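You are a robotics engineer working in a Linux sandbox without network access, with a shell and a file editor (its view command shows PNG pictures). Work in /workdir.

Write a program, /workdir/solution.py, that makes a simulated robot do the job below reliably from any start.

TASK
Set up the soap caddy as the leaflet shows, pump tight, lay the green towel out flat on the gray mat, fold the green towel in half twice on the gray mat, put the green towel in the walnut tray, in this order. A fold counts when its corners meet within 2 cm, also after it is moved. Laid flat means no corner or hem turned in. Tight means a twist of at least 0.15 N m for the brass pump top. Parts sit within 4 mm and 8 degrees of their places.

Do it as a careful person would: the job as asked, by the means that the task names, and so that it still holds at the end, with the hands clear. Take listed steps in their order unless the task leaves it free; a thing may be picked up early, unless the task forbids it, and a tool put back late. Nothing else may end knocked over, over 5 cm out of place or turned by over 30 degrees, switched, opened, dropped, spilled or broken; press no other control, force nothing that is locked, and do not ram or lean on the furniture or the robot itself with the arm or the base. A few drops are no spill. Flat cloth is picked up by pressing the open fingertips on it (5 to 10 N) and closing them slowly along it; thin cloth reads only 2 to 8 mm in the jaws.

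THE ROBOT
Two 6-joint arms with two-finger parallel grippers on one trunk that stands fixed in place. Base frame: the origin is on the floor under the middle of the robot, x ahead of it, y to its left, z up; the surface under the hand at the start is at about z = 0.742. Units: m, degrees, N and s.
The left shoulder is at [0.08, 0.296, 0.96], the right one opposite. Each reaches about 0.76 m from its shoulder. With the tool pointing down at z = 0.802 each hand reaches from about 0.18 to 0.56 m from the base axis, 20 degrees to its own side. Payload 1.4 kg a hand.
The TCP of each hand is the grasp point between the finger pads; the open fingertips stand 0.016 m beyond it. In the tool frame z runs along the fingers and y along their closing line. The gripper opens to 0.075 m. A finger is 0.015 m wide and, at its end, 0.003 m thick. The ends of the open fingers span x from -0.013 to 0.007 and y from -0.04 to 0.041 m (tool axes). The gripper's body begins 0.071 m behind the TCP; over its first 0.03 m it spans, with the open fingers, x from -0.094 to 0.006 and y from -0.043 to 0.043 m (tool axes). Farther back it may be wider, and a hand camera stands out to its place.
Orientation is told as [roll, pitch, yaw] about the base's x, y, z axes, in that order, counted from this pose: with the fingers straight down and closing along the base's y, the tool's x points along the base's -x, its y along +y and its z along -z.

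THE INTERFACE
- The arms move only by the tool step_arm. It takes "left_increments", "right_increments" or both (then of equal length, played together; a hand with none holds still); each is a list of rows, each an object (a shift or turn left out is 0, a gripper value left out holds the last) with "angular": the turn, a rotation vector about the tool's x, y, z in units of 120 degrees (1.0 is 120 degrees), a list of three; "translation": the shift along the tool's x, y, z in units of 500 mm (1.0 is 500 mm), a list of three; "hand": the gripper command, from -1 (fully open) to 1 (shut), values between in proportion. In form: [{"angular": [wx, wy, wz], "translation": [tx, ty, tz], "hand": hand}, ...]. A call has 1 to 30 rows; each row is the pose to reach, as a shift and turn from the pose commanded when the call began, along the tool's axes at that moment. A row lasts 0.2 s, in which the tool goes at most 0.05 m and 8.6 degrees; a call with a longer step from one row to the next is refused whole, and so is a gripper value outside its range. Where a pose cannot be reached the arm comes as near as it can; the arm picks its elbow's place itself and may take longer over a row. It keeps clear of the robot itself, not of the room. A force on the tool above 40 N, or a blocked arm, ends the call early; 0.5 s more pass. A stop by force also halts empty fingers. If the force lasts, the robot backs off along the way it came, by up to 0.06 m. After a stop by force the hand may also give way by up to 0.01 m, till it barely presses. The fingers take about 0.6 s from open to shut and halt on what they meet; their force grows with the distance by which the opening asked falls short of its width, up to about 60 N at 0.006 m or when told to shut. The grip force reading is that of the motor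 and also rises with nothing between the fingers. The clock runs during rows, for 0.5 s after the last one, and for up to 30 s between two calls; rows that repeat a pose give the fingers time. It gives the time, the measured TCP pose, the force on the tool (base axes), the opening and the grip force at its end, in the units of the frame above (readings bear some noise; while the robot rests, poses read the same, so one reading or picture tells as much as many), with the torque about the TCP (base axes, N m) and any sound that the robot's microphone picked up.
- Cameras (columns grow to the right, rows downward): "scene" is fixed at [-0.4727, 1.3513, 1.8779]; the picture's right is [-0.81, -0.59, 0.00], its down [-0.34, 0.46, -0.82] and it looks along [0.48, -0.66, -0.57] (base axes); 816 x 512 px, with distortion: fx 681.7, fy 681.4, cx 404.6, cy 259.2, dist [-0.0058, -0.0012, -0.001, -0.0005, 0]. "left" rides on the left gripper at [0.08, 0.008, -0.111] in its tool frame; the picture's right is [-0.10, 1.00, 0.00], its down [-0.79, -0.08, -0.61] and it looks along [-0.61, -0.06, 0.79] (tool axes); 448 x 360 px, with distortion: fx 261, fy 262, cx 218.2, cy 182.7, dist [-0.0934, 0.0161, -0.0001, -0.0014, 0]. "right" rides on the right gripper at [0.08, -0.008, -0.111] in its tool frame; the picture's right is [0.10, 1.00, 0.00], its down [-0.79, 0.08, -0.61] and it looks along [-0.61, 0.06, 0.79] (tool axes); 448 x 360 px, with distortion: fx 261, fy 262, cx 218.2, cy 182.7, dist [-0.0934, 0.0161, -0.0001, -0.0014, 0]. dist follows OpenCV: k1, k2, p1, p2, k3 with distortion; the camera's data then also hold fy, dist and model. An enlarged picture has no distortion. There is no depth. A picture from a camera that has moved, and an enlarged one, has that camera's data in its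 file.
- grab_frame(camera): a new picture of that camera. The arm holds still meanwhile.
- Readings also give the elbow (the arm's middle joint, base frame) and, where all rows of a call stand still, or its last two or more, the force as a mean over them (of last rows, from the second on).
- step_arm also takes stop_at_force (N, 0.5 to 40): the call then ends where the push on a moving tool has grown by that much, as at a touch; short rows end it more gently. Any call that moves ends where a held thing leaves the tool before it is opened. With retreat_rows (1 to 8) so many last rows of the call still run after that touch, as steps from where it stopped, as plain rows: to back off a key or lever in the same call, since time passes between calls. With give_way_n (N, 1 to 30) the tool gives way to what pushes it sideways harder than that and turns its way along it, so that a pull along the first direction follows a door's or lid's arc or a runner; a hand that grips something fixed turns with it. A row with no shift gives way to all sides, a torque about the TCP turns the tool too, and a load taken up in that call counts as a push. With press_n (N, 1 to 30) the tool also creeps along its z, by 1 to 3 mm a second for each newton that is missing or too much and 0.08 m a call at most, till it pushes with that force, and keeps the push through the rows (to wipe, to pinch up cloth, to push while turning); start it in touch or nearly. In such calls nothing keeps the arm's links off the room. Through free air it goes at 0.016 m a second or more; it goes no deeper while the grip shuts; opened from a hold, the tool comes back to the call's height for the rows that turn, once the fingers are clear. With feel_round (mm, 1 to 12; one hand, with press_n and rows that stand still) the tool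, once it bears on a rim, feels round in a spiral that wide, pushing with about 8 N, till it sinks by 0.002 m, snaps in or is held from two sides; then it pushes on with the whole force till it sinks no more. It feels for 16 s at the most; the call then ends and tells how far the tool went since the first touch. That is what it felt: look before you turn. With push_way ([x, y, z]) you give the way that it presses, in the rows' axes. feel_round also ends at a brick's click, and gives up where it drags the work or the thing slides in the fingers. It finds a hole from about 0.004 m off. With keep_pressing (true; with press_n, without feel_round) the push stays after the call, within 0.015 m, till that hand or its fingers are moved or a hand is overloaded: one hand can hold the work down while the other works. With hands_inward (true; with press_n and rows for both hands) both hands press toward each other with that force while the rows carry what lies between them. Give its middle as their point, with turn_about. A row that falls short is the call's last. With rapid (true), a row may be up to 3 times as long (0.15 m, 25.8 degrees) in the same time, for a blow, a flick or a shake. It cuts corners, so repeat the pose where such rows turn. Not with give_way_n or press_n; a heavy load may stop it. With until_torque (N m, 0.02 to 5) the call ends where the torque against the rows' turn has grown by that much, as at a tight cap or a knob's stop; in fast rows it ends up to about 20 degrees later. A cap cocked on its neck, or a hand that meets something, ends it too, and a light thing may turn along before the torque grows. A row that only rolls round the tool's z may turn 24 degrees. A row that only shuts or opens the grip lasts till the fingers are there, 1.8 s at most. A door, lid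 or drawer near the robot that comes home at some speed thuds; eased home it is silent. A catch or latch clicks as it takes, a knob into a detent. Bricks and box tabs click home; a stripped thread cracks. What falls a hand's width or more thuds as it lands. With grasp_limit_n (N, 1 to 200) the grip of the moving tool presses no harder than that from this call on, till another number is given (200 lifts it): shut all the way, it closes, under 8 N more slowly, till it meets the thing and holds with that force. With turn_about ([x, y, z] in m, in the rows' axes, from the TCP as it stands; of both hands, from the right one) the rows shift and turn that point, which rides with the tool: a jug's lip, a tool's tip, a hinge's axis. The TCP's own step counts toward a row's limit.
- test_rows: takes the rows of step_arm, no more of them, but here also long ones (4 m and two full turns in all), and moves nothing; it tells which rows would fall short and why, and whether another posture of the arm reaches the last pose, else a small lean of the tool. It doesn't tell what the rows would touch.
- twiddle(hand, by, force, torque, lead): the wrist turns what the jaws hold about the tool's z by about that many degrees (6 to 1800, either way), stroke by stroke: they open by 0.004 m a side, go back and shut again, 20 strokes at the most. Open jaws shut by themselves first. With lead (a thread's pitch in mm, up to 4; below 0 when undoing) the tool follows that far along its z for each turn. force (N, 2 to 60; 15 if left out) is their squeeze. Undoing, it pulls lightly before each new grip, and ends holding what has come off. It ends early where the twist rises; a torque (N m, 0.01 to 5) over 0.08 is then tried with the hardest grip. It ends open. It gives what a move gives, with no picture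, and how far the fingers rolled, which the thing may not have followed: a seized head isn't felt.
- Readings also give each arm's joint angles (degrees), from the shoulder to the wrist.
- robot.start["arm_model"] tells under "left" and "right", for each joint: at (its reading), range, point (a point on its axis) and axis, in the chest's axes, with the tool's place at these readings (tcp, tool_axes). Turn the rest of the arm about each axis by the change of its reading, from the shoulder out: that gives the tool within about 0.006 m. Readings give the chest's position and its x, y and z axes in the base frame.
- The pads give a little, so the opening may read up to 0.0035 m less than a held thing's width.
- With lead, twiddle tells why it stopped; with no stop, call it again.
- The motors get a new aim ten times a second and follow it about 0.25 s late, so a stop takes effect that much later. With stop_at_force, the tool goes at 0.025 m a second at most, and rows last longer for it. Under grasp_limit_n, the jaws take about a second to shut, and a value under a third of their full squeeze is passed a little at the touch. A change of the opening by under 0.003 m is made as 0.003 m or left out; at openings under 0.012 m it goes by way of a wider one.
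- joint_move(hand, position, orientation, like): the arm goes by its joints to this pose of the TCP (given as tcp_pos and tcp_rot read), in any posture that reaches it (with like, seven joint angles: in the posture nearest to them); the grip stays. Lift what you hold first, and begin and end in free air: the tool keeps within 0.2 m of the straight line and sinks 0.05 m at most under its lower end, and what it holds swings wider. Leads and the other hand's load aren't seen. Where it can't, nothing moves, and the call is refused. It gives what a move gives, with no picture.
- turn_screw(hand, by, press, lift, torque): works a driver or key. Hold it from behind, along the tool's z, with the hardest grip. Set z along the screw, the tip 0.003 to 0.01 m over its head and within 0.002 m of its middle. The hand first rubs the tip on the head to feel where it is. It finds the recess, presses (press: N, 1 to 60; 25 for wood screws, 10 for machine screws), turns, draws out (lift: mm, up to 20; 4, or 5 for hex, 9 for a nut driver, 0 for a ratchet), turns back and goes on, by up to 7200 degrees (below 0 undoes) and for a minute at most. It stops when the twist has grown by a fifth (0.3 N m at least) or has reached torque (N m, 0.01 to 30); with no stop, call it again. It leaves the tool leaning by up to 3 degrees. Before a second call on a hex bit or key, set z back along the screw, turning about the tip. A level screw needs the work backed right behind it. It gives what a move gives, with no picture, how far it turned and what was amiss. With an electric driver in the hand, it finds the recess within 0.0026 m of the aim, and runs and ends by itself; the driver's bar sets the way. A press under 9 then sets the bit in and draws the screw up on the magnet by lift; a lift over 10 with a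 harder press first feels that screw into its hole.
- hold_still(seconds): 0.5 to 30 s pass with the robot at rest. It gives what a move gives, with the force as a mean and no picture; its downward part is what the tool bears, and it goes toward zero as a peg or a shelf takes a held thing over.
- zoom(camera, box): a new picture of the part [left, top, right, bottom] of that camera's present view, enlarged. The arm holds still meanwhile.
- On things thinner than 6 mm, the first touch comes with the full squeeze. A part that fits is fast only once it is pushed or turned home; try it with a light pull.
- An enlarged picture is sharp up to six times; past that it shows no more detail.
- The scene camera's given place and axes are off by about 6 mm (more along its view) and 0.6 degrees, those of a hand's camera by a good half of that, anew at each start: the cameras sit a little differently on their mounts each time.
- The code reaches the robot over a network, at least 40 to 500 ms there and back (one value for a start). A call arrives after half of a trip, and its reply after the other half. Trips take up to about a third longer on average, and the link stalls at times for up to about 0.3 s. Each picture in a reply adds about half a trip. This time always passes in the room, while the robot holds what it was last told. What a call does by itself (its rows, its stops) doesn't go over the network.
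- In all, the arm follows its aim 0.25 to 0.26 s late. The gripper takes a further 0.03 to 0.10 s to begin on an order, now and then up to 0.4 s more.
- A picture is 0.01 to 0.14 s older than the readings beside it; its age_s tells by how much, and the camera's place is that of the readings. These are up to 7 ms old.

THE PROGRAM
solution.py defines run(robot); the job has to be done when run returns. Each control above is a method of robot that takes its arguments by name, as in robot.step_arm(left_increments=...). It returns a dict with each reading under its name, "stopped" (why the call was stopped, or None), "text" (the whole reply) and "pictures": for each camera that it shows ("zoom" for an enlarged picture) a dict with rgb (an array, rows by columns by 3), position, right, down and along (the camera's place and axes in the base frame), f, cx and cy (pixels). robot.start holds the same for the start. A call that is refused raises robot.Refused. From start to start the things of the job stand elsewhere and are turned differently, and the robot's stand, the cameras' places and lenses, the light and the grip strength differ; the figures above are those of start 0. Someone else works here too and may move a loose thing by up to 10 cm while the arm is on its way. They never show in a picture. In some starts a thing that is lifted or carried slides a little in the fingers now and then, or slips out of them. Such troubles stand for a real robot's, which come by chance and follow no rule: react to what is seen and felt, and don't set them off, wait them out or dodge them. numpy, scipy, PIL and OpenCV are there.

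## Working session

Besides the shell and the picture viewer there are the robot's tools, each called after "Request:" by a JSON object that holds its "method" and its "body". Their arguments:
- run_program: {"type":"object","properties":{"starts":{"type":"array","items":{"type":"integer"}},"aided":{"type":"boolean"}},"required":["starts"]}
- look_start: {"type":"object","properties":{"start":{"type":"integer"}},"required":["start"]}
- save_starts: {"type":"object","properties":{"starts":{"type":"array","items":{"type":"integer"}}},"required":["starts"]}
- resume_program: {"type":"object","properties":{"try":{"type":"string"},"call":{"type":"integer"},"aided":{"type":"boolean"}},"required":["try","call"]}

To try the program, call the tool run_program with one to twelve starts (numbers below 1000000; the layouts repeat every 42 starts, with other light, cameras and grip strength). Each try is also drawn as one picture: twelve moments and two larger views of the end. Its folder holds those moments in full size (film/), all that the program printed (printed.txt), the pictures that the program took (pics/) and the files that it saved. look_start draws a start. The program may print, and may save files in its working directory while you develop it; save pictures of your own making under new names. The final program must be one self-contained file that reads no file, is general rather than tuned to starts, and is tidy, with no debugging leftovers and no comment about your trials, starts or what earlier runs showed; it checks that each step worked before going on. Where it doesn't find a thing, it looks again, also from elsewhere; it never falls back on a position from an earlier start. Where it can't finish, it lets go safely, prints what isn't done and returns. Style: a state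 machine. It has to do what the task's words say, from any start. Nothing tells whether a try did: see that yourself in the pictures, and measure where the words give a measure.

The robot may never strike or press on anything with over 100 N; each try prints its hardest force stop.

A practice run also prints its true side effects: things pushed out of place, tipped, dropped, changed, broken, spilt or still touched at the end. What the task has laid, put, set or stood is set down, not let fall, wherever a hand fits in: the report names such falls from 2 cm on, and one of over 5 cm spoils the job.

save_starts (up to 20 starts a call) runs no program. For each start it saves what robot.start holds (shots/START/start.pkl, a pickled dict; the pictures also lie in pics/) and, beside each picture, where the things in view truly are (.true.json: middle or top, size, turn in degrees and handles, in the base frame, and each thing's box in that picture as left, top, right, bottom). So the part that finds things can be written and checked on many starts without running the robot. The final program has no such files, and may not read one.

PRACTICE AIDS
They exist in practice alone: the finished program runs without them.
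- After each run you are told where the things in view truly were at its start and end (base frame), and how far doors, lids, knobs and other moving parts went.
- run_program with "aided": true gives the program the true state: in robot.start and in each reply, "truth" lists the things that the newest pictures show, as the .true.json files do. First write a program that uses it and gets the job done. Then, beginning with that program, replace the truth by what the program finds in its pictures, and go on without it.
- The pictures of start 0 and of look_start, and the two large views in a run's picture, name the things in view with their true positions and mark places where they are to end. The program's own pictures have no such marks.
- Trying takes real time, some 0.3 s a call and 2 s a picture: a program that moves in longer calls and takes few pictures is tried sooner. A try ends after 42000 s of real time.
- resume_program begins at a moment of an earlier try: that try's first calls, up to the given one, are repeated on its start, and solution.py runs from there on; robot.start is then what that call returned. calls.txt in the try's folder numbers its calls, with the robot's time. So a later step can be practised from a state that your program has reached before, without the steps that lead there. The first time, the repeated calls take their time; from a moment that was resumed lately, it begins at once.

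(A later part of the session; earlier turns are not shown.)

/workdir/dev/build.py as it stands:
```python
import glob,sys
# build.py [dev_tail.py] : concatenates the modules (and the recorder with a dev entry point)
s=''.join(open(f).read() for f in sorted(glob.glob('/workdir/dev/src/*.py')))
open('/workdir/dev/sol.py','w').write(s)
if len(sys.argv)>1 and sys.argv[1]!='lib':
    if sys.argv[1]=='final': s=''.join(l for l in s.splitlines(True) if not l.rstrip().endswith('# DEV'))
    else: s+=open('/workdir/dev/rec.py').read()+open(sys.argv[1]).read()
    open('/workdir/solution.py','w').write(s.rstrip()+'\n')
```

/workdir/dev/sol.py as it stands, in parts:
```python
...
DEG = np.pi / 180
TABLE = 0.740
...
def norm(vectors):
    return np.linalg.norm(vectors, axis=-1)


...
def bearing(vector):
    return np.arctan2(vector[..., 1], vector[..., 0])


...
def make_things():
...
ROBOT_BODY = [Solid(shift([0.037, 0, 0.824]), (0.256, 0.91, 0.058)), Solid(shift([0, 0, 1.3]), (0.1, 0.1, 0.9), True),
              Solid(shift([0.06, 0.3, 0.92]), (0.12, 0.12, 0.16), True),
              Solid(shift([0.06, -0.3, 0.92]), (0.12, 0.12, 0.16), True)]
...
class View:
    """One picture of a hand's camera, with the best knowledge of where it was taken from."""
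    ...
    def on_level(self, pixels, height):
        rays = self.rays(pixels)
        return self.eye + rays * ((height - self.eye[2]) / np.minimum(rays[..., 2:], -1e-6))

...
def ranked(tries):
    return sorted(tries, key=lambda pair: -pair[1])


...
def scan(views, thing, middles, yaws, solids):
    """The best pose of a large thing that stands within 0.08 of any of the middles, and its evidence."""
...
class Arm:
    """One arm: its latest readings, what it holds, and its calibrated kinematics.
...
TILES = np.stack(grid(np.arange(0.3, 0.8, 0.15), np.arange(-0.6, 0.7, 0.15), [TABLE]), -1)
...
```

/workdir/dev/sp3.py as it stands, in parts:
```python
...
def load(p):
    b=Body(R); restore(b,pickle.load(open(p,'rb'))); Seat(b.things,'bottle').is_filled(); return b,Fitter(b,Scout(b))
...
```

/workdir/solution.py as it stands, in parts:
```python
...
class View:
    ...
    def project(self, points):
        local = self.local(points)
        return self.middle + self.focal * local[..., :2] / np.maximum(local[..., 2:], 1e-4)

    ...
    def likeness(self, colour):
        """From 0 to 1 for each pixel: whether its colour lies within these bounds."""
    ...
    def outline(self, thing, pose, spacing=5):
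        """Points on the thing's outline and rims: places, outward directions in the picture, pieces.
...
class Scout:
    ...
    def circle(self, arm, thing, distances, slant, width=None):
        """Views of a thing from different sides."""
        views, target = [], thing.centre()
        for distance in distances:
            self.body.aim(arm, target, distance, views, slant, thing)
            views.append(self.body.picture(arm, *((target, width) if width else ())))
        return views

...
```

```bash
cd /workdir/dev; python build.py lib; nproc; cat > gl.py <<'E'
# offline: per-view rough guesses of the caddy (left) in the first sweep of each run
import sys,glob,json,cv2,numpy as np,pickle,types,os
from multiprocessing import Pool
from sol import *
num=lambda f:int(f.split('/')[-1].split('_')[0])
S=pickle.load(open(sorted(glob.glob('/workdir/shots/*/start.pkl'))[0],'rb'))
def pic(f):
    j=json.load(open(f[:-3]+'json')); j['rgb']=cv2.imread(f)[...,::-1]; return j
def sweep(d,skip=0,n=9,side='left'):
    arm=Arm(side,S); woods=[]; vs=[]
    for f in sorted(glob.glob(d+'/pics/*_zoom.png'),key=num)[skip:skip+n]:
        v=View(pic(f),arm,woods); woods.append(v.wood); vs.append(v)
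    return vs
def tries(d):
    cv2.setNumThreads(1)
    th=make_things()['caddy']; out=[]
    for view in sweep(d)[:6]:
        middles = TILES[norm(TILES - view.on_level([224, 70], TABLE)) < 0.2]
        out.append(scan([view], th, middles, np.arange(0, 360, 10) * DEG, ROBOT_BODY))
    return d,out
if __name__=='__main__':
    ds=[d for a in sys.argv[1:] for d in sorted(glob.glob('/workdir/runs/%s*'%a)) if len(glob.glob(d+'/pics/*_zoom.png'))>17]
    with Pool(4) as p: R=p.map(tries,ds)
    pickle.dump(R,open('/tmp/gl.pkl','wb'))
    for d,o in R:
        print(d[-12:],' | '.join('%.2f %.2f %4.0f %.2f'%(p[0,3],p[1,3],bearing(p[:3,0])/DEG,s) if p is not None else '-' for p,s in ranked(o)[:5]))
E
export OMP_NUM_THREADS=1; time python gl.py 102_ 093_
```

```text
2
102_start540 0.44 0.37    0 0.80 | 0.45 0.37    0 0.79 | 0.28 0.44 -112 0.37 | 0.35 0.36 -168 0.27 | 0.36 0.37 -134 0.26
102_start541 0.36 0.26   -4 0.81 | 0.35 0.26   -4 0.80 | 0.36 0.24   -4 0.77 | 0.35 0.27   -4 0.76 | 0.26 0.46  104 0.35
102_start542 0.37 0.35    4 0.50 | 0.35 0.38    6 0.44 | 0.38 0.43   90 0.38 | 0.36 0.28   96 0.36 | 0.37 0.39  -84 0.33
102_start543 0.37 0.46    2 0.74 | 0.37 0.48    0 0.73 | 0.37 0.47    2 0.65 | 0.36 0.49    2 0.61 | 0.67 0.15   96 0.32
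102_start544 0.41 0.26   -2 0.82 | 0.39 0.26   -2 0.79 | 0.26 0.32  106 0.32 | 0.27 0.27  -74 0.27 | 0.33 0.40  -10 0.21
102_start545 0.50 0.31    4 0.77 | 0.52 0.32    6 0.64 | 0.23 0.47 -170 0.39 | 0.22 0.36  -96 0.27 | 0.37 0.39  -94 0.26
102_start546 0.36 0.31    2 0.81 | 0.34 0.31    2 0.79 | 0.34 0.30    2 0.75 | 0.35 0.31    6 0.62 | 0.29 0.47   74 0.46
102_start547 0.34 0.37   -2 0.80 | 0.34 0.36   -2 0.78 | 0.37 0.37   -6 0.59 | 0.36 0.34  180 0.50 | 0.26 0.53   66 0.38
102_start548 0.44 0.39   -2 0.66 | 0.45 0.35    0 0.65 | 0.37 0.41   -4 0.63 | 0.39 0.41    6 0.38 | 0.25 0.35  -82 0.24
102_start549 0.35 0.42    0 0.82 | 0.35 0.42    0 0.78 | 0.34 0.42    0 0.76 | 0.34 0.41    0 0.68 | 0.68 0.07  -88 0.30
102_start550 0.40 0.40    2 0.81 | 0.39 0.37 -178 0.47 | 0.36 0.49   96 0.33 | 0.39 0.61  126 0.29 | 0.30 0.36 -172 0.26
102_start551 0.51 0.33    0 0.76 | 0.52 0.31    0 0.71 | 0.31 0.42    6 0.42 | 0.23 -0.06    6 0.31 | 0.35 0.48   92 0.28
093_start528 0.46 0.27    0 0.82 | 0.44 0.28   -2 0.68 | 0.26 0.50  -98 0.29 | 0.31 0.39  116 0.28 | 0.28 0.41  120 0.28
093_start529 0.41 0.42   -2 0.82 | 0.39 0.41   -6 0.58 | 0.24 0.55  -20 0.40 | 0.30 0.49   64 0.34 | 0.42 0.38  174 0.32
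093_start530 0.39 0.32   -2 0.80 | 0.39 0.30    0 0.80 | 0.39 0.32   -2 0.79 | 0.39 0.30    0 0.76 | 0.33 0.47  168 0.30
093_start531 0.35 0.41    0 0.82 | 0.35 0.41    0 0.79 | 0.35 0.41    0 0.78 | 0.35 0.41    0 0.76 | 0.64 0.22    4 0.40
093_start532 0.39 0.30    0 0.78 | 0.38 0.31   -2 0.69 | 0.38 0.30    0 0.64 | 0.38 0.31    0 0.59 | 0.31 0.38   -4 0.34
093_start533 0.35 0.41    2 0.81 | 0.34 0.41    2 0.77 | 0.36 0.41    2 0.77 | 0.35 0.41    2 0.71 | 0.65 0.13  -86 0.41
093_start534 0.49 0.48    0 0.71 | 0.33 0.53  -90 0.36 | 0.32 0.56  -96 0.30 | 0.36 0.39 -172 0.23 | 0.23 0.06   90 0.23
093_start535 0.51 0.31    6 0.72 | 0.52 0.33    6 0.63 | 0.23 0.46    6 0.37 | 0.22 0.36  -96 0.26 | 0.37 0.40   82 0.24
093_start536 0.45 0.38    0 0.76 | 0.43 0.37   -2 0.68 | 0.28 0.43   10 0.44 | 0.28 0.38  -78 0.27 | 0.33 0.53 -168 0.24
093_start537 0.48 0.33    2 0.70 | 0.48 0.32    6 0.57 | 0.24 -0.05    8 0.30 | 0.22 0.48 -168 0.25 | 0.37 0.53   56 0.22
093_start538 0.40 0.31   -4 0.80 | 0.39 0.30   -2 0.79 | 0.39 0.30   -4 0.49 | 0.36 0.38    6 0.36 | 0.39 0.38   90 0.32
093_start539 0.44 0.26    2 0.73 | 0.43 0.26    2 0.71 | 0.28 0.38  176 0.40 | 0.36 0.39  172 0.31 | 0.38 0.38  170 0.28
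real	0m31.773s
user	1m2.025s
sys	0m0.395s
```

Request:
{"method": "save_starts", "body": {"starts": [542]}}

```text
shots/542: start.pkl, pics/000_scene.true.json, pics/000_right.true.json, pics/000_left.true.json
```

```bash
cd /workdir/dev; sed -n 395,508p ../solution.py; sed -n 619,696p ../solution.py
```

```text
WALNUT = [(0.06, -0.25, -1.9), (0.4, 0.1, -0.55)]
GREEN = [(-0.6, -0.27, -1.6), (-0.175, 0.15, 0.3)]

MAT_SIZE = (0.31, 0.41)
TRAY_SIZE = (0.18, 0.23, 0.022)
CADDY_HEIGHT = 0.022
BOTTLE_POCKET = np.array([0.0335, 0.034, CADDY_HEIGHT])
CANDLE_POCKET = np.array([0.0335, -0.0375, CADDY_HEIGHT])
DISH_POCKET = np.array([-0.032, 0.0, CADDY_HEIGHT])
BOTTLE_SHOULDER = 0.076
BOTTLE_HEIGHT = 0.090
THREAD_START = 0.086
THREAD_END = 0.079
THREAD_SLOPE = 0.003 / (360 * DEG)
THREAD_TURN = 897 * DEG
THREAD_RUN_UP = 15 * DEG
STAND_HEIGHT = 0.040
TUBE_LENGTH = 0.0365
LEAFLET_LEAN = 27 * DEG


def make_things():
    board = turn('y', LEAFLET_LEAN)
    things = [
        Thing('mat', GRAY, [block(MAT_SIZE + (0.002,), 0.0001)], []),
        Thing('caddy', WHITE, [block((0.136, 0.136, CADDY_HEIGHT), 0.002)],
              [box_solid((0.136, 0.136, CADDY_HEIGHT))],
              [square_rim(BOTTLE_POCKET, (0.051, 0.051)), round_rim(CANDLE_POCKET, 0.043),
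               square_rim(DISH_POCKET, (0.0573, 0.0773))]),
        Thing('bottle', BLUE,
              [block((0.05, 0.05, BOTTLE_SHOULDER), 0.002), drum(0.010, BOTTLE_SHOULDER, BOTTLE_HEIGHT)],
              [box_solid((0.05, 0.05, BOTTLE_SHOULDER)), drum_solid(0.010, BOTTLE_SHOULDER, BOTTLE_HEIGHT)],
              [round_rim(UP * BOTTLE_HEIGHT, 0.012, 16)]),
        Thing('candle', RED, [drum(0.021, 0, 0.05, 0.002)], [drum_solid(0.021, 0, 0.05)]),
        Thing('dish', BLUE, [block((0.056, 0.076, 0.018), 0.002)], [box_solid((0.056, 0.076, 0.018))],
              [square_rim(UP * 0.018, (0.043, 0.063))]),
        Thing('soap', CREAM, [block((0.04, 0.06, 0.022), 0.004)], [box_solid((0.04, 0.06, 0.022))]),
        Thing('stand', BEECH, [block((0.056, 0.056, STAND_HEIGHT), 0.002)],
              [box_solid((0.056, 0.056, STAND_HEIGHT))]),
        Thing('pump', BRASS,
              [drum(0.015, 0, 0.019), drum(0.0043, 0.019, 0.0345), drum(0.0093, 0.0345, 0.0453, 0.001),
               rod((0, 0, 0.0407), (0.03, 0, 0.0398), 0.0028), rod((0.03, 0, 0.0398), (0.032, 0, 0.0355), 0.0022),
               rod((0, 0, 0), (0, 0, 0.0026 - TUBE_LENGTH), 0.0026)],
              [drum_solid(0.015, 0, 0.019), drum_solid(0.009, 0.019, 0.045),
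               box_solid((0.034, 0.006, 0.011), 0.033, 0.017), drum_solid(0.0025, -TUBE_LENGTH, 0)]),
        Thing('tray', WALNUT, [block(TRAY_SIZE, 0.004)], walls(TRAY_SIZE, 0.006)),
        Thing('leaflet', WHITE, [apply(board, block((0.004, 0.42, 0.297), 0.0005))],
              [Solid(board @ shift([0.08, 0, 0.15]), (0.166, 0.422, 0.3))]),
    ]
    return {thing.name: thing for thing in things}


# ---------------------------------------------------------------- the robot's own shape

FINGER_OUTLINE = [(0.006, -0.065), (0.006, FINGERTIP), (-0.008, FINGERTIP), (-0.049, -0.028),
                  (-0.075, -0.043), (-0.096, -0.048), (-0.096, -0.065)]


def finger_thickness(z):
    return np.interp(z, (-0.065, -0.055, -0.035, -0.01, FINGERTIP), (0.024, 0.024, 0.015, 0.008, 0.003))


def finger_skin():
    """Points on both faces of a finger whose pad lies at y = 0."""
    corners = np.array(FINGER_OUTLINE)
    flat = [a + (b - a) * t for a, b in zip(corners, corners[1:])
            for t in np.linspace(0, 1, int(norm(b - a) / 0.007) + 1, endpoint=False)]
    flat += [(x, z) for z in (0.003, -0.009, -0.021, -0.036, -0.055) for x in np.arange(-0.005, z - 0.016, -0.013)]
    x, z = np.array(flat).T
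    return np.vstack([np.stack([x, 0 * x, z], -1), np.stack([x, finger_thickness(z), z], -1)])


FINGER_SKIN = finger_skin()
HAND_BALLS = np.array(
    [(x, y, -0.08, 0.014) for x in (-0.084, -0.064, -0.044, -0.024, -0.005) for y in (-0.032, -0.011, 0.011, 0.032)]
    + [(-0.044, 0, z, 0.032) for z in (-0.11, -0.135, -0.16, -0.185)] + [(-0.08, 0, -0.105, 0.02)]
    + [(x, 0, -0.122, 0.012) for x in (0.0, 0.02, 0.04, 0.06)] + [(0.086, 0, -0.12, 0.023)])
ARM_BALLS = {1: [(0, 0, z, 0.045) for z in (0.07, 0.14, 0.2)],
             2: [(0, 0, 0, 0.055)] + [(-0.06, 0, z, 0.042) for z in (0.04, 0.09, 0.14, 0.19, 0.245)],
             3: [(0, 0, 0.035, 0.036), (-0.07, 0, 0.068, 0.046)]}
ROBOT_BODY = [Solid(shift([0.037, 0, 0.824]), (0.256, 0.91, 0.058)), Solid(shift([0, 0, 1.3]), (0.1, 0.1, 0.9), True),
              Solid(shift([0.06, 0.3, 0.92]), (0.12, 0.12, 0.16), True),
              Solid(shift([0.06, -0.3, 0.92]), (0.12, 0.12, 0.16), True)]


def finger_points(opening):
    one = FINGER_SKIN + [0, opening / 2, 0]
    return np.vstack([one, one * [1, -1, 1]])


# ---------------------------------------------------------------- pictures

WHOLE_VIEW = [0, 0, 448, 360]
OPPONENT = np.array([[3.0, -3.0, 0.0], [0.0, 2.0, -2.0], [1 / 3, 1 / 3, 1 / 3]], np.float32)
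HUE = np.array([[1.0, -1.0, 0.0], [0.0, 1.0, -1.0], [1 / 3, 1 / 3, 1 / 3]], np.float32)
ANY_WOOD = np.array([(0.18, 0.36, 4.9), (0.14, 0.15, 0.65)], np.float32)


def blur(image, sigma):
    return cv2.GaussianBlur(image, (0, 0), sigma)


def sample(image, pixels):
    """The image's values at these pixels (... x 2), interpolated; zero outside of it."""
    flat = np.clip(pixels.reshape(-1, 2), -1e4, 1e4).astype(np.float32)
    padded = np.zeros((len(flat) // 1024 + 1, 1024, 2), np.float32)
    padded.reshape(-1, 2)[:len(flat)] = flat
    values = cv2.remap(image, padded, None, cv2.INTER_LINEAR)
    return values.reshape((-1,) + image.shape[2:])[:len(flat)].reshape(pixels.shape[:-1] + image.shape[2:])


def disc(radius):
    return cv2.getStructuringElement(cv2.MORPH_ELLIPSE, (2 * radius + 1, 2 * radius + 1))

    def outline(self, thing, pose, spacing=5):
        """Points on the thing's outline and rims: places, outward directions in the picture, pieces.

        Rim points have the piece number -1.
        """
        places, outwards, numbers, hulls = [np.zeros((0, 3))], [np.zeros((0, 2))], [np.zeros(0, int)], []
        for number, piece in enumerate(thing.pieces):
            world = apply(pose, piece)
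            world = world[self.local(world)[:, 2] > 0.01]
            if len(world) < len(piece):
                continue
            pixels = self.project(world)
            ring = cv2.convexHull(pixels.astype(np.float32), returnPoints=False)[:, 0]
            following = np.roll(ring, -1)
            sides = pixels[following] - pixels[ring]
            normals = unit(sides[:, ::-1] * [1, -1])
            run = np.concatenate([[0], np.cumsum(norm(sides))])
            count = int(np.clip(run[-1] / spacing, 6, 90))
            stations = (np.arange(count) + 0.5) * run[-1] / count
            side = np.searchsorted(run, stations) - 1
            part = (stations - run[side]) / np.diff(run)[side]
            near, far = self.local(world[ring[side]])[:, 2], self.local(world[following[side]])[:, 2]
            part = (part * near / (part * near + (1 - part) * far))[:, None]
            places.append(world[ring[side]] * (1 - part) + world[following[side]] * part)
            outwards.append(normals[side])
            numbers.append(np.full(count, number))
            hulls.append((number, normals, (normals * pixels[ring]).sum(-1)))
        places, outwards, numbers = np.vstack(places), np.vstack(outwards), np.concatenate(numbers)
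        keep = np.ones(len(places), bool)
        for number, normals, levels in hulls if len(hulls) > 1 else ():
            keep &= (numbers == number) | ((self.project(places) @ normals.T - levels).max(-1) > 1.5)
        places, outwards, numbers = places[keep], outwards[keep], numbers[keep]
        rim = apply(pose, thing.rims[:, :3])
        if len(rim) and unit(self.eye - rim[0]) @ pose[:3, 2] > 0.25:
            out = thing.rims[:, 3:] @ pose[:3, :3].T * 1e-4
            normals = unit((self.project(rim + np.cross(out, pose[:3, 2])) - self.project(rim))[:, ::-1] * [1, -1])
            normals *= np.sign(((self.project(rim + out) - self.project(rim)) * normals).sum(-1))[:, None]
            places, outwards = np.vstack([places, rim]), np.vstack([outwards, normals])
            numbers = np.concatenate([numbers, np.full(len(rim), -1)])
        return places, outwards, numbers

    def edge_marks(self, thing, reach, solids):
        """Finds the picture's edges within reach (pixels) of the thing's expected ones.

        Gives the thing's own points, the pixels found, their directions, and how many were sought.
        """
        places, outwards, numbers = self.outline(thing, thing.pose)
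        seen = self.shows(places, solids)
        places, outwards, is_rim = places[seen], outwards[seen], numbers[seen] < 0
        pixels = self.project(places)
        steps = np.arange(-reach - 1, reach + 1.01, 0.25)
        track = pixels[:, None] + outwards[:, None] * steps[:, None]
        sideways = outwards[:, None, ::-1] * [1, -1]
        profile = sum(sample(self.rgb, track + sideways * k) for k in (-1.5, 0, 1.5)) / 3
        change = ((profile[:, 8:] - profile[:, :-8]) / (profile.mean(1, keepdims=True) + 15)) @ OPPONENT.T
        strength = np.where(is_rim[:, None], change[..., 2], norm(change))
        peaks = (strength >= np.roll(strength, 1, 1)) & (strength >= np.roll(strength, -1, 1))
        peaks[:, [0, -1]] = False
        weighed = strength * peaks * np.exp(-0.5 * (steps[4:-4] / reach) ** 2)
        found = pixels + outwards * steps[4:-4][weighed.argmax(1)][:, None]
        good = (weighed.max(1) > 0.045) & (sample(self.free, found) > 0.99)
        return apply(inverse(thing.pose), places[good]), found[good], outwards[good], len(places)

    def match(self, thing, pose, offsets, solids):
        """Sum of the evidence along the outline for each offset of the pose, and the points counted."""
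        places, outwards, numbers = self.outline(thing, pose, 6)
        seen = self.in_sight(places, solids)
        outwards, numbers = outwards[seen], numbers[seen]
        pixels = self.project(places[seen] + offsets[:, None])
        free = sample(self.free, pixels) > 0.9
        doubled = np.stack([outwards[:, 0] ** 2 - outwards[:, 1] ** 2, 2 * outwards.prod(-1)], -1)
        edge = (sample(self.edge_field(), pixels) * doubled).sum(-1)
        like = self.likeness(thing.colour)
        step = sample(like, pixels - 2.5 * outwards) - sample(like, pixels + 2.5 * outwards)
        plain = (numbers < 0) | (numbers == 5)
        return (np.where(plain, edge, (edge + step) / 2) * free).sum(-1), free.sum(-1)
```

```bash
cd /workdir/dev; sed -n 384,395p ../solution.py; grep -o '"[^"]*caddy[^}]*' ../shots/542/pics/000_scene.true.json | head -3 | cut -c1-300; cat > gl2.py <<'E'
import gl
from gl import *
gl.S=pickle.load(open('/workdir/shots/542/start.pkl','rb'))
th=make_things()['caddy']; rows=[]
for k in range(4):
    vs=sweep('/workdir/runs/102_start542',17*k)[:6]; ims=[];lk=[]
    for v in vs:
        middles = TILES[norm(TILES - v.on_level([224, 70], TABLE)) < 0.2]
        p,s=scan([v], th, middles, np.arange(0, 360, 10) * DEG, ROBOT_BODY)
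        im=v.rgb[...,::-1].astype(np.uint8).copy()
        if p is not None:
            print(k,p[:2,3].round(3),round(bearing(p[:3,0])/DEG),round(s,2),v.wood.round(2))
            for q in v.project(v.outline(th,p)[0]): cv2.circle(im,q.astype(int).tolist(),1,(0,0,255),-1)
        ims.append(cv2.resize(im,(280,225))); lk.append(cv2.resize(np.uint8(np.dstack([v.likeness(th.colour)*255]*2+[v.free*128])),(280,225)))
    if k in(0,3): rows+= [np.hstack(ims),np.hstack(lk)]
cv2.imwrite('a.png',np.vstack(rows))
E
python gl2.py; python - <<'E'
import json
for t in json.load(open('/workdir/shots/542/pics/000_left.true.json')): print(str(t)[:200])
E
```

```text
# ---------------------------------------------------------------- the things of the job

BLUE = [(-0.9, -0.9, -1.4), (-0.19, -0.31, 0.1)]
RED = [(0.3, -0.1, -1.2), (0.9, 0.45, 0.2)]
CREAM = [(-0.12, -0.02, -0.55), (-0.022, 0.14, 0.6)]
BRASS = [(0.03, 0.23, -1.3), (0.3, 1.2, 0.3)]
BEECH = [(0.05, 0.05, -0.9), (0.17, 0.25, 0.3)]
WHITE = [(-0.18, -0.34, -0.15), (-0.04, -0.15, 0.8)]
GRAY = [(-0.2, -0.38, -0.6), (-0.06, -0.18, 0.05)]
WALNUT = [(0.06, -0.25, -1.9), (0.4, 0.1, -0.55)]
"marble soap caddy", "centre": [0.5, 0.31, 0.751], "size": [0.136, 0.136, 0.022], "yaw": -90.0, "tilt": 0, "foot_top_z": [0.74, 0.762], "box": [304, 303, 392, 387]
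0 [0.249 0.35 ] -114 0.21 [0.13 0.33 4.94]
0 [0.383 0.433] 90 0.38 [0.13 0.32 5.01]
0 [0.371 0.386] -84 0.33 [0.12 0.32 4.98]
0 [0.347 0.383] 6 0.44 [0.12 0.31 5.03]
0 [0.364 0.283] 96 0.36 [0.12 0.32 4.89]
0 [0.37  0.347] 4 0.5 [0.13 0.33 4.87]
1 [0.363 0.33 ] -96 0.27 [0.13 0.33 4.87]
1 [0.383 0.436] 88 0.37 [0.13 0.32 4.87]
1 [0.38  0.387] -84 0.34 [0.12 0.31 4.98]
1 [0.347 0.383] 6 0.46 [0.12 0.31 5.02]
1 [0.364 0.283] 96 0.37 [0.12 0.32 4.93]
1 [0.37  0.347] 4 0.5 [0.13 0.33 4.85]
2 [0.363 0.327] -96 0.26 [0.13 0.33 4.85]
2 [0.38  0.434] 90 0.35 [0.13 0.32 4.87]
2 [0.371 0.387] -84 0.34 [0.12 0.31 5.14]
2 [0.347 0.383] 6 0.45 [0.12 0.32 5.01]
2 [0.523 0.3  ] -4 0.68 [0.12 0.32 4.89]
2 [0.37  0.347] 4 0.5 [0.13 0.33 4.99]
3 [0.363 0.33 ] -96 0.27 [0.13 0.33 4.92]
3 [0.383 0.436] 90 0.38 [0.13 0.33 4.89]
3 [0.371 0.387] -84 0.33 [0.12 0.31 5.01]
3 [0.347 0.383] 6 0.44 [0.12 0.31 4.99]
3 [0.523 0.3  ] -4 0.71 [0.12 0.32 4.88]
3 [0.37  0.347] 4 0.5 [0.13 0.33 4.92]
time_s
things
```

View /workdir/dev/a.png

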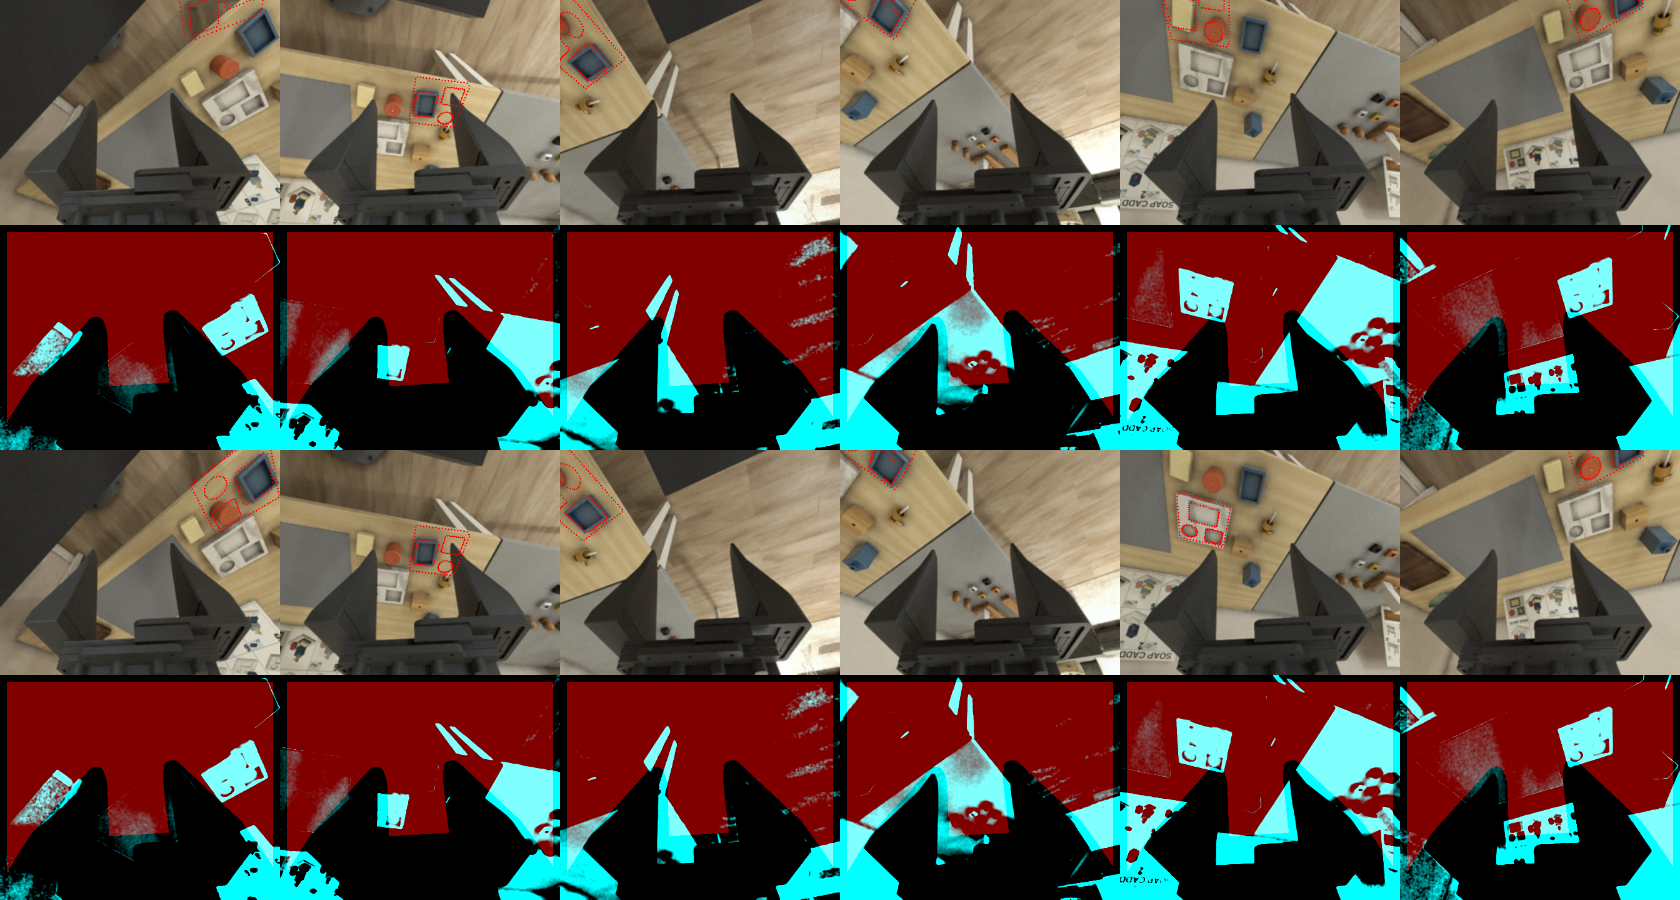

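```bash
cd /workdir/dev; export OMP_NUM_THREADS=1; sed -i 's/TABLE)) < 0.2\]/TABLE)) < 0.32]/' gl.py gl2.py; sed -i 's/Pool(4)/Pool(2)/' gl.py; python gl2.py | awk '$0~/ 0.[5-9][0-9]* \[/'; time python gl.py 102_ 093_ 086_ 085_ 078_ 067_
```

```text
0 [0.51  0.264] -2 0.7 [0.13 0.33 4.94]
0 [0.524 0.3  ] -4 0.71 [0.12 0.32 4.89]
0 [0.53  0.283] -2 0.73 [0.13 0.33 4.87]
1 [0.507 0.264] -2 0.69 [0.13 0.33 4.87]
1 [0.524 0.3  ] -4 0.7 [0.12 0.32 4.93]
1 [0.53  0.283] -2 0.73 [0.13 0.33 4.85]
2 [0.51  0.266] -2 0.7 [0.13 0.33 4.85]
2 [0.523 0.3  ] -4 0.68 [0.12 0.32 4.89]
2 [0.53 0.28] -2 0.73 [0.13 0.33 4.99]
3 [0.51  0.264] -2 0.7 [0.13 0.33 4.92]
3 [0.523 0.3  ] -4 0.71 [0.12 0.32 4.88]
3 [0.53  0.283] -4 0.73 [0.13 0.33 4.92]
102_start540 0.44 0.37    0 0.80 | 0.45 0.37    0 0.79 | 0.44 0.37    0 0.73 | 0.46 0.37    0 0.65 | 0.44 0.37    8 0.45
102_start541 0.36 0.26   -4 0.81 | 0.35 0.26   -4 0.80 | 0.36 0.24   -4 0.77 | 0.35 0.27   -4 0.76 | 0.26 0.46  104 0.35
102_start542 0.53 0.28   -2 0.73 | 0.52 0.30   -4 0.71 | 0.51 0.26   -2 0.70 | 0.35 0.38    6 0.44 | 0.38 0.43   90 0.38
102_start543 0.37 0.46    2 0.74 | 0.37 0.48    0 0.73 | 0.37 0.47    2 0.65 | 0.36 0.49    2 0.61 | 0.50 0.51 -112 0.38
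102_start544 0.41 0.26   -2 0.82 | 0.39 0.26   -2 0.79 | 0.41 0.25   -2 0.73 | 0.40 0.26   -2 0.67 | 0.52 0.41   86 0.26
102_start545 0.50 0.31    4 0.77 | 0.52 0.32    6 0.64 | 0.50 0.31    6 0.64 | 0.23 0.47 -170 0.39 | 0.42 0.45   84 0.29
102_start546 0.36 0.31    2 0.81 | 0.34 0.31    2 0.79 | 0.34 0.30    2 0.75 | 0.35 0.31    6 0.62 | 0.29 0.47   74 0.46
102_start547 0.34 0.37   -2 0.80 | 0.34 0.36   -2 0.78 | 0.33 0.34   -2 0.64 | 0.37 0.37   -6 0.59 | 0.36 0.37   -6 0.58
102_start548 0.39 0.42   -2 0.73 | 0.44 0.39   -2 0.66 | 0.45 0.35    0 0.65 | 0.37 0.41   -4 0.63 | 0.44 0.38   -2 0.60
102_start549 0.35 0.42    0 0.82 | 0.35 0.42    0 0.78 | 0.34 0.42    0 0.76 | 0.34 0.41    0 0.68 | 0.35 0.42    0 0.50
102_start550 0.40 0.40    2 0.81 | 0.40 0.41    2 0.75 | 0.42 0.41    0 0.73 | 0.38 0.40    4 0.65 | 0.35 0.57   92 0.38
102_start551 0.51 0.33    0 0.76 | 0.52 0.31    0 0.71 | 0.52 0.31    0 0.68 | 0.51 0.33   -6 0.53 | 0.31 0.42    6 0.42
093_start528 0.46 0.27    0 0.82 | 0.47 0.26   -2 0.70 | 0.44 0.28   -2 0.68 | 0.44 0.27   90 0.40 | 0.30 0.34  -72 0.37
093_start529 0.41 0.42   -2 0.82 | 0.41 0.41   -2 0.78 | 0.39 0.42   -2 0.72 | 0.42 0.41   -6 0.67 | 0.39 0.41   -6 0.58
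093_start530 0.39 0.32   -2 0.80 | 0.39 0.30    0 0.80 | 0.39 0.32   -2 0.79 | 0.39 0.30    0 0.76 | 0.33 0.47  168 0.30
093_start531 0.35 0.41    0 0.82 | 0.35 0.41    0 0.79 | 0.35 0.41    0 0.78 | 0.35 0.41    0 0.76 | 0.64 0.22    4 0.40
093_start532 0.39 0.30    0 0.78 | 0.38 0.31   -2 0.69 | 0.38 0.30    0 0.64 | 0.38 0.31    0 0.59 | 0.29 0.29  130 0.42
093_start533 0.35 0.41    2 0.81 | 0.34 0.41    2 0.77 | 0.36 0.41    2 0.77 | 0.35 0.41    2 0.71 | 0.65 0.13  -86 0.41
093_start534 0.49 0.48    0 0.71 | 0.47 0.44    2 0.67 | 0.48 0.48    2 0.66 | 0.47 0.50    0 0.62 | 0.35 0.67  -44 0.29
093_start535 0.51 0.31    6 0.72 | 0.52 0.33    6 0.63 | 0.50 0.32    4 0.62 | 0.23 0.46    6 0.37 | 0.42 0.47  -62 0.32
093_start536 0.45 0.38    0 0.76 | 0.43 0.37   -2 0.68 | 0.43 0.37   -2 0.64 | 0.47 0.38   -2 0.63 | 0.28 0.43   10 0.44
093_start537 0.48 0.33    2 0.70 | 0.48 0.34    2 0.60 | 0.48 0.32    6 0.57 | 0.47 0.32   -6 0.45 | 0.37 0.56   16 0.33
093_start538 0.40 0.31   -4 0.80 | 0.39 0.30   -2 0.79 | 0.40 0.30   -4 0.75 | 0.40 0.30   -2 0.74 | 0.38 0.38  -90 0.42
093_start539 0.44 0.26    2 0.73 | 0.43 0.26    2 0.71 | 0.43 0.27    2 0.61 | 0.44 0.27    6 0.51 | 0.31 0.32  -94 0.45
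086_start474 0.40 0.31   -2 0.83 | 0.41 0.30   -2 0.78 | 0.40 0.30    0 0.73 | 0.40 0.29   -4 0.65 | 0.37 0.31   84 0.34
086_start475 0.35 0.31    2 0.81 | 0.34 0.31    2 0.76 | 0.35 0.31    2 0.75 | 0.35 0.32    2 0.72 | 0.35 0.32   -4 0.39
086_start476 0.51 0.32   -2 0.78 | 0.52 0.30   -2 0.75 | 0.52 0.29   -2 0.72 | 0.43 0.47   82 0.42 | 0.40 0.42  -96 0.42
086_start477 0.48 0.29   -4 0.72 | 0.50 0.30   -4 0.71 | 0.49 0.29   -4 0.63 | 0.35 0.36    2 0.45 | 0.38 0.36  -94 0.36
086_start478 0.35 0.31    0 0.82 | 0.35 0.30    0 0.77 | 0.35 0.31    0 0.74 | 0.36 0.31   -6 0.66 | 0.24 0.51  -10 0.40
086_start479 0.36 0.41   -2 0.81 | 0.36 0.40   -2 0.80 | 0.35 0.42   -2 0.78 | 0.35 0.41   -2 0.78 | 0.35 0.39   -2 0.59
086_start480 0.41 0.20    0 0.79 | 0.41 0.22    0 0.75 | 0.40 0.19    0 0.71 | 0.47 0.22  -74 0.39 | 0.37 0.30  170 0.29
086_start481 0.36 0.46    6 0.80 | 0.38 0.49    6 0.76 | 0.36 0.51    6 0.71 | 0.35 0.47    4 0.62 | 0.37 0.45 -168 0.29
086_start482 0.41 0.29    2 0.82 | 0.43 0.31    0 0.75 | 0.39 0.29    2 0.67 | 0.42 0.32    2 0.67 | 0.37 0.58   98 0.38
086_start483 0.51 0.30   -4 0.76 | 0.49 0.30   -4 0.73 | 0.50 0.29   -4 0.68 | 0.31 0.38  -12 0.45 | 0.47 0.30  -92 0.39
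086_start484 0.46 0.24    0 0.75 | 0.44 0.24    0 0.74 | 0.42 0.25    2 0.55 | 0.46 0.24    6 0.49 | 0.35 0.35   48 0.40
086_start485 0.41 0.30    0 0.83 | 0.41 0.32    0 0.80 | 0.40 0.30    0 0.78 | 0.41 0.31    0 0.73 | 0.39 0.33   -6 0.41
085_start462 0.36 0.31    2 0.82 | 0.34 0.30    2 0.77 | 0.35 0.31    2 0.76 | 0.33 0.30    6 0.56 | 0.29 0.47   74 0.46
085_start463 0.33 0.37   -2 0.82 | 0.34 0.36   -2 0.77 | 0.33 0.34   -2 0.65 | 0.37 0.37   -2 0.63 | 0.36 0.38   -6 0.55
085_start464 0.43 0.39   -2 0.76 | 0.45 0.35    0 0.70 | 0.39 0.42   -6 0.67 | 0.44 0.38   -2 0.67 | 0.44 0.32    0 0.66
085_start465 0.34 0.42    0 0.81 | 0.34 0.42    0 0.74 | 0.34 0.42    0 0.74 | 0.33 0.42    0 0.62 | 0.35 0.42    0 0.49
085_start466 0.41 0.40    2 0.82 | 0.41 0.41    2 0.75 | 0.42 0.42    2 0.73 | 0.39 0.39    4 0.66 | 0.37 0.40    6 0.43
085_start467 0.51 0.32    0 0.74 | 0.52 0.31    2 0.73 | 0.52 0.30    2 0.64 | 0.34 0.42  -88 0.39 | 0.51 0.29  176 0.32
085_start468 0.45 0.25    2 0.80 | 0.43 0.26    0 0.74 | 0.43 0.27    0 0.70 | 0.45 0.26    6 0.53 | 0.48 0.48    2 0.34
085_start469 0.41 0.36    6 0.76 | 0.42 0.35    6 0.72 | 0.38 0.34    6 0.70 | 0.36 0.35    4 0.54 | 0.48 0.38  -84 0.35
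085_start470 0.33 0.30    0 0.78 | 0.34 0.32   -2 0.69 | 0.33 0.30    0 0.64 | 0.34 0.29  180 0.48 | 0.22 0.48   22 0.39
085_start471 0.37 0.34    6 0.77 | 0.36 0.35    6 0.75 | 0.32 0.35    2 0.50 | 0.34 0.30 -176 0.48 | 0.43 0.36  -84 0.40
085_start472 0.34 0.42   -2 0.83 | 0.35 0.42   -2 0.74 | 0.34 0.39   -2 0.71 | 0.33 0.40    0 0.70 | 0.59 0.19   -8 0.64
085_start473 0.45 0.41   -2 0.78 | 0.45 0.40   -2 0.73 | 0.44 0.41   -2 0.73 | 0.44 0.40   -2 0.71 | 0.37 0.39  -90 0.29
078_start378 0.36 0.31    2 0.79 | 0.34 0.30    2 0.77 | 0.34 0.31    2 0.76 | 0.35 0.31    2 0.74 | 0.30 0.47   76 0.46
078_start379 0.33 0.37   -2 0.78 | 0.34 0.36   -2 0.77 | 0.36 0.37   -2 0.68 | 0.33 0.35   -2 0.66 | 0.36 0.38   -6 0.46
078_start382 0.41 0.40    2 0.81 | 0.40 0.41    2 0.77 | 0.42 0.41    0 0.76 | 0.39 0.39    2 0.66 | 0.38 0.40    2 0.52
078_start383 0.51 0.33    0 0.76 | 0.52 0.32    2 0.68 | 0.51 0.33    0 0.66 | 0.52 0.31    0 0.62 | 0.32 0.41    6 0.42
078_start385 0.42 0.35    4 0.80 | 0.41 0.36    6 0.76 | 0.38 0.33    6 0.70 | 0.45 0.37    6 0.59 | 0.36 0.35    4 0.51
078_start391 0.35 0.31    2 0.79 | 0.34 0.31    2 0.79 | 0.35 0.31    2 0.76 | 0.35 0.31    2 0.73 | 0.32 0.32  -90 0.35
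078_start392 0.52 0.30   -2 0.78 | 0.51 0.32   -2 0.76 | 0.51 0.29   -2 0.74 | 0.51 0.31   -6 0.59 | 0.40 0.42  -98 0.44
078_start395 0.36 0.42   -2 0.84 | 0.34 0.42   -2 0.81 | 0.35 0.42   -2 0.80 | 0.35 0.41   -2 0.79 | 0.36 0.40   -8 0.55
078_start398 0.41 0.29    2 0.82 | 0.42 0.32    2 0.70 | 0.40 0.29    2 0.69 | 0.37 0.58  100 0.36 | 0.43 0.29 -178 0.35
/078_start40 0.40 0.26   -2 0.84 | 0.39 0.26   -2 0.80 | 0.40 0.25   -2 0.77 | 0.39 0.26   -2 0.69 | 0.39 0.42  136 0.29
/078_start41 0.52 0.31    6 0.63 | 0.52 0.31    6 0.56 | 0.58 0.57  106 0.40 | 0.23 0.47 -170 0.36 | 0.43 0.46   84 0.32
078_start415 0.37 0.26   -4 0.81 | 0.35 0.28   -4 0.76 | 0.36 0.24   -4 0.76 | 0.35 0.27   -4 0.75 | 0.26 0.46  104 0.36
067_start315 0.51 0.30   -4 0.73 | 0.49 0.31   -4 0.69 | 0.50 0.29   -2 0.61 | 0.31 0.38  -10 0.46 | 0.46 0.30  -94 0.43
067_start316 0.44 0.24    0 0.78 | 0.46 0.23    0 0.69 | 0.42 0.25    2 0.59 | 0.46 0.24    6 0.49 | 0.36 0.35   52 0.38
067_start318 0.45 0.27    0 0.79 | 0.46 0.27   -2 0.73 | 0.44 0.27    0 0.71 | 0.29 0.33  -72 0.38 | 0.44 0.27  180 0.38
067_start319 0.40 0.42   -2 0.82 | 0.40 0.41   -2 0.79 | 0.38 0.41   -2 0.77 | 0.39 0.41   -2 0.76 | 0.42 0.41   -4 0.75
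067_start320 0.39 0.30    0 0.81 | 0.39 0.30    0 0.71 | 0.39 0.31   -2 0.64 | 0.39 0.37  -92 0.50 | 0.38 0.30   84 0.32
067_start321 0.35 0.41    0 0.80 | 0.35 0.41    0 0.80 | 0.35 0.41    0 0.76 | 0.35 0.41    2 0.69 | 0.35 0.41    0 0.54
067_start322 0.38 0.31    0 0.80 | 0.39 0.29    0 0.80 | 0.39 0.30    2 0.71 | 0.39 0.32    0 0.70 | 0.32 0.36    4 0.39
067_start323 0.35 0.41    2 0.82 | 0.36 0.42    2 0.79 | 0.35 0.42    2 0.78 | 0.35 0.42    2 0.75 | 0.66 0.13  -88 0.36
067_start324 0.48 0.47    0 0.72 | 0.46 0.44    2 0.67 | 0.48 0.47    2 0.65 | 0.48 0.50   -2 0.59 | 0.36 0.67  -36 0.31
067_start325 0.52 0.32    6 0.65 | 0.52 0.32    6 0.56 | 0.53 0.30 -176 0.35 | 0.39 0.39 -130 0.33 | 0.54 0.31 -172 0.30
067_start326 0.45 0.38   -2 0.78 | 0.43 0.37    0 0.67 | 0.43 0.36   -2 0.65 | 0.29 0.43   10 0.46 | 0.47 0.38   -6 0.46
067_start327 0.48 0.32    2 0.73 | 0.48 0.31    2 0.67 | 0.49 0.34    0 0.62 | 0.47 0.32   -6 0.43 | 0.37 0.56   22 0.30
real	2m58.021s
user	5m49.769s
sys	0m0.806s
```

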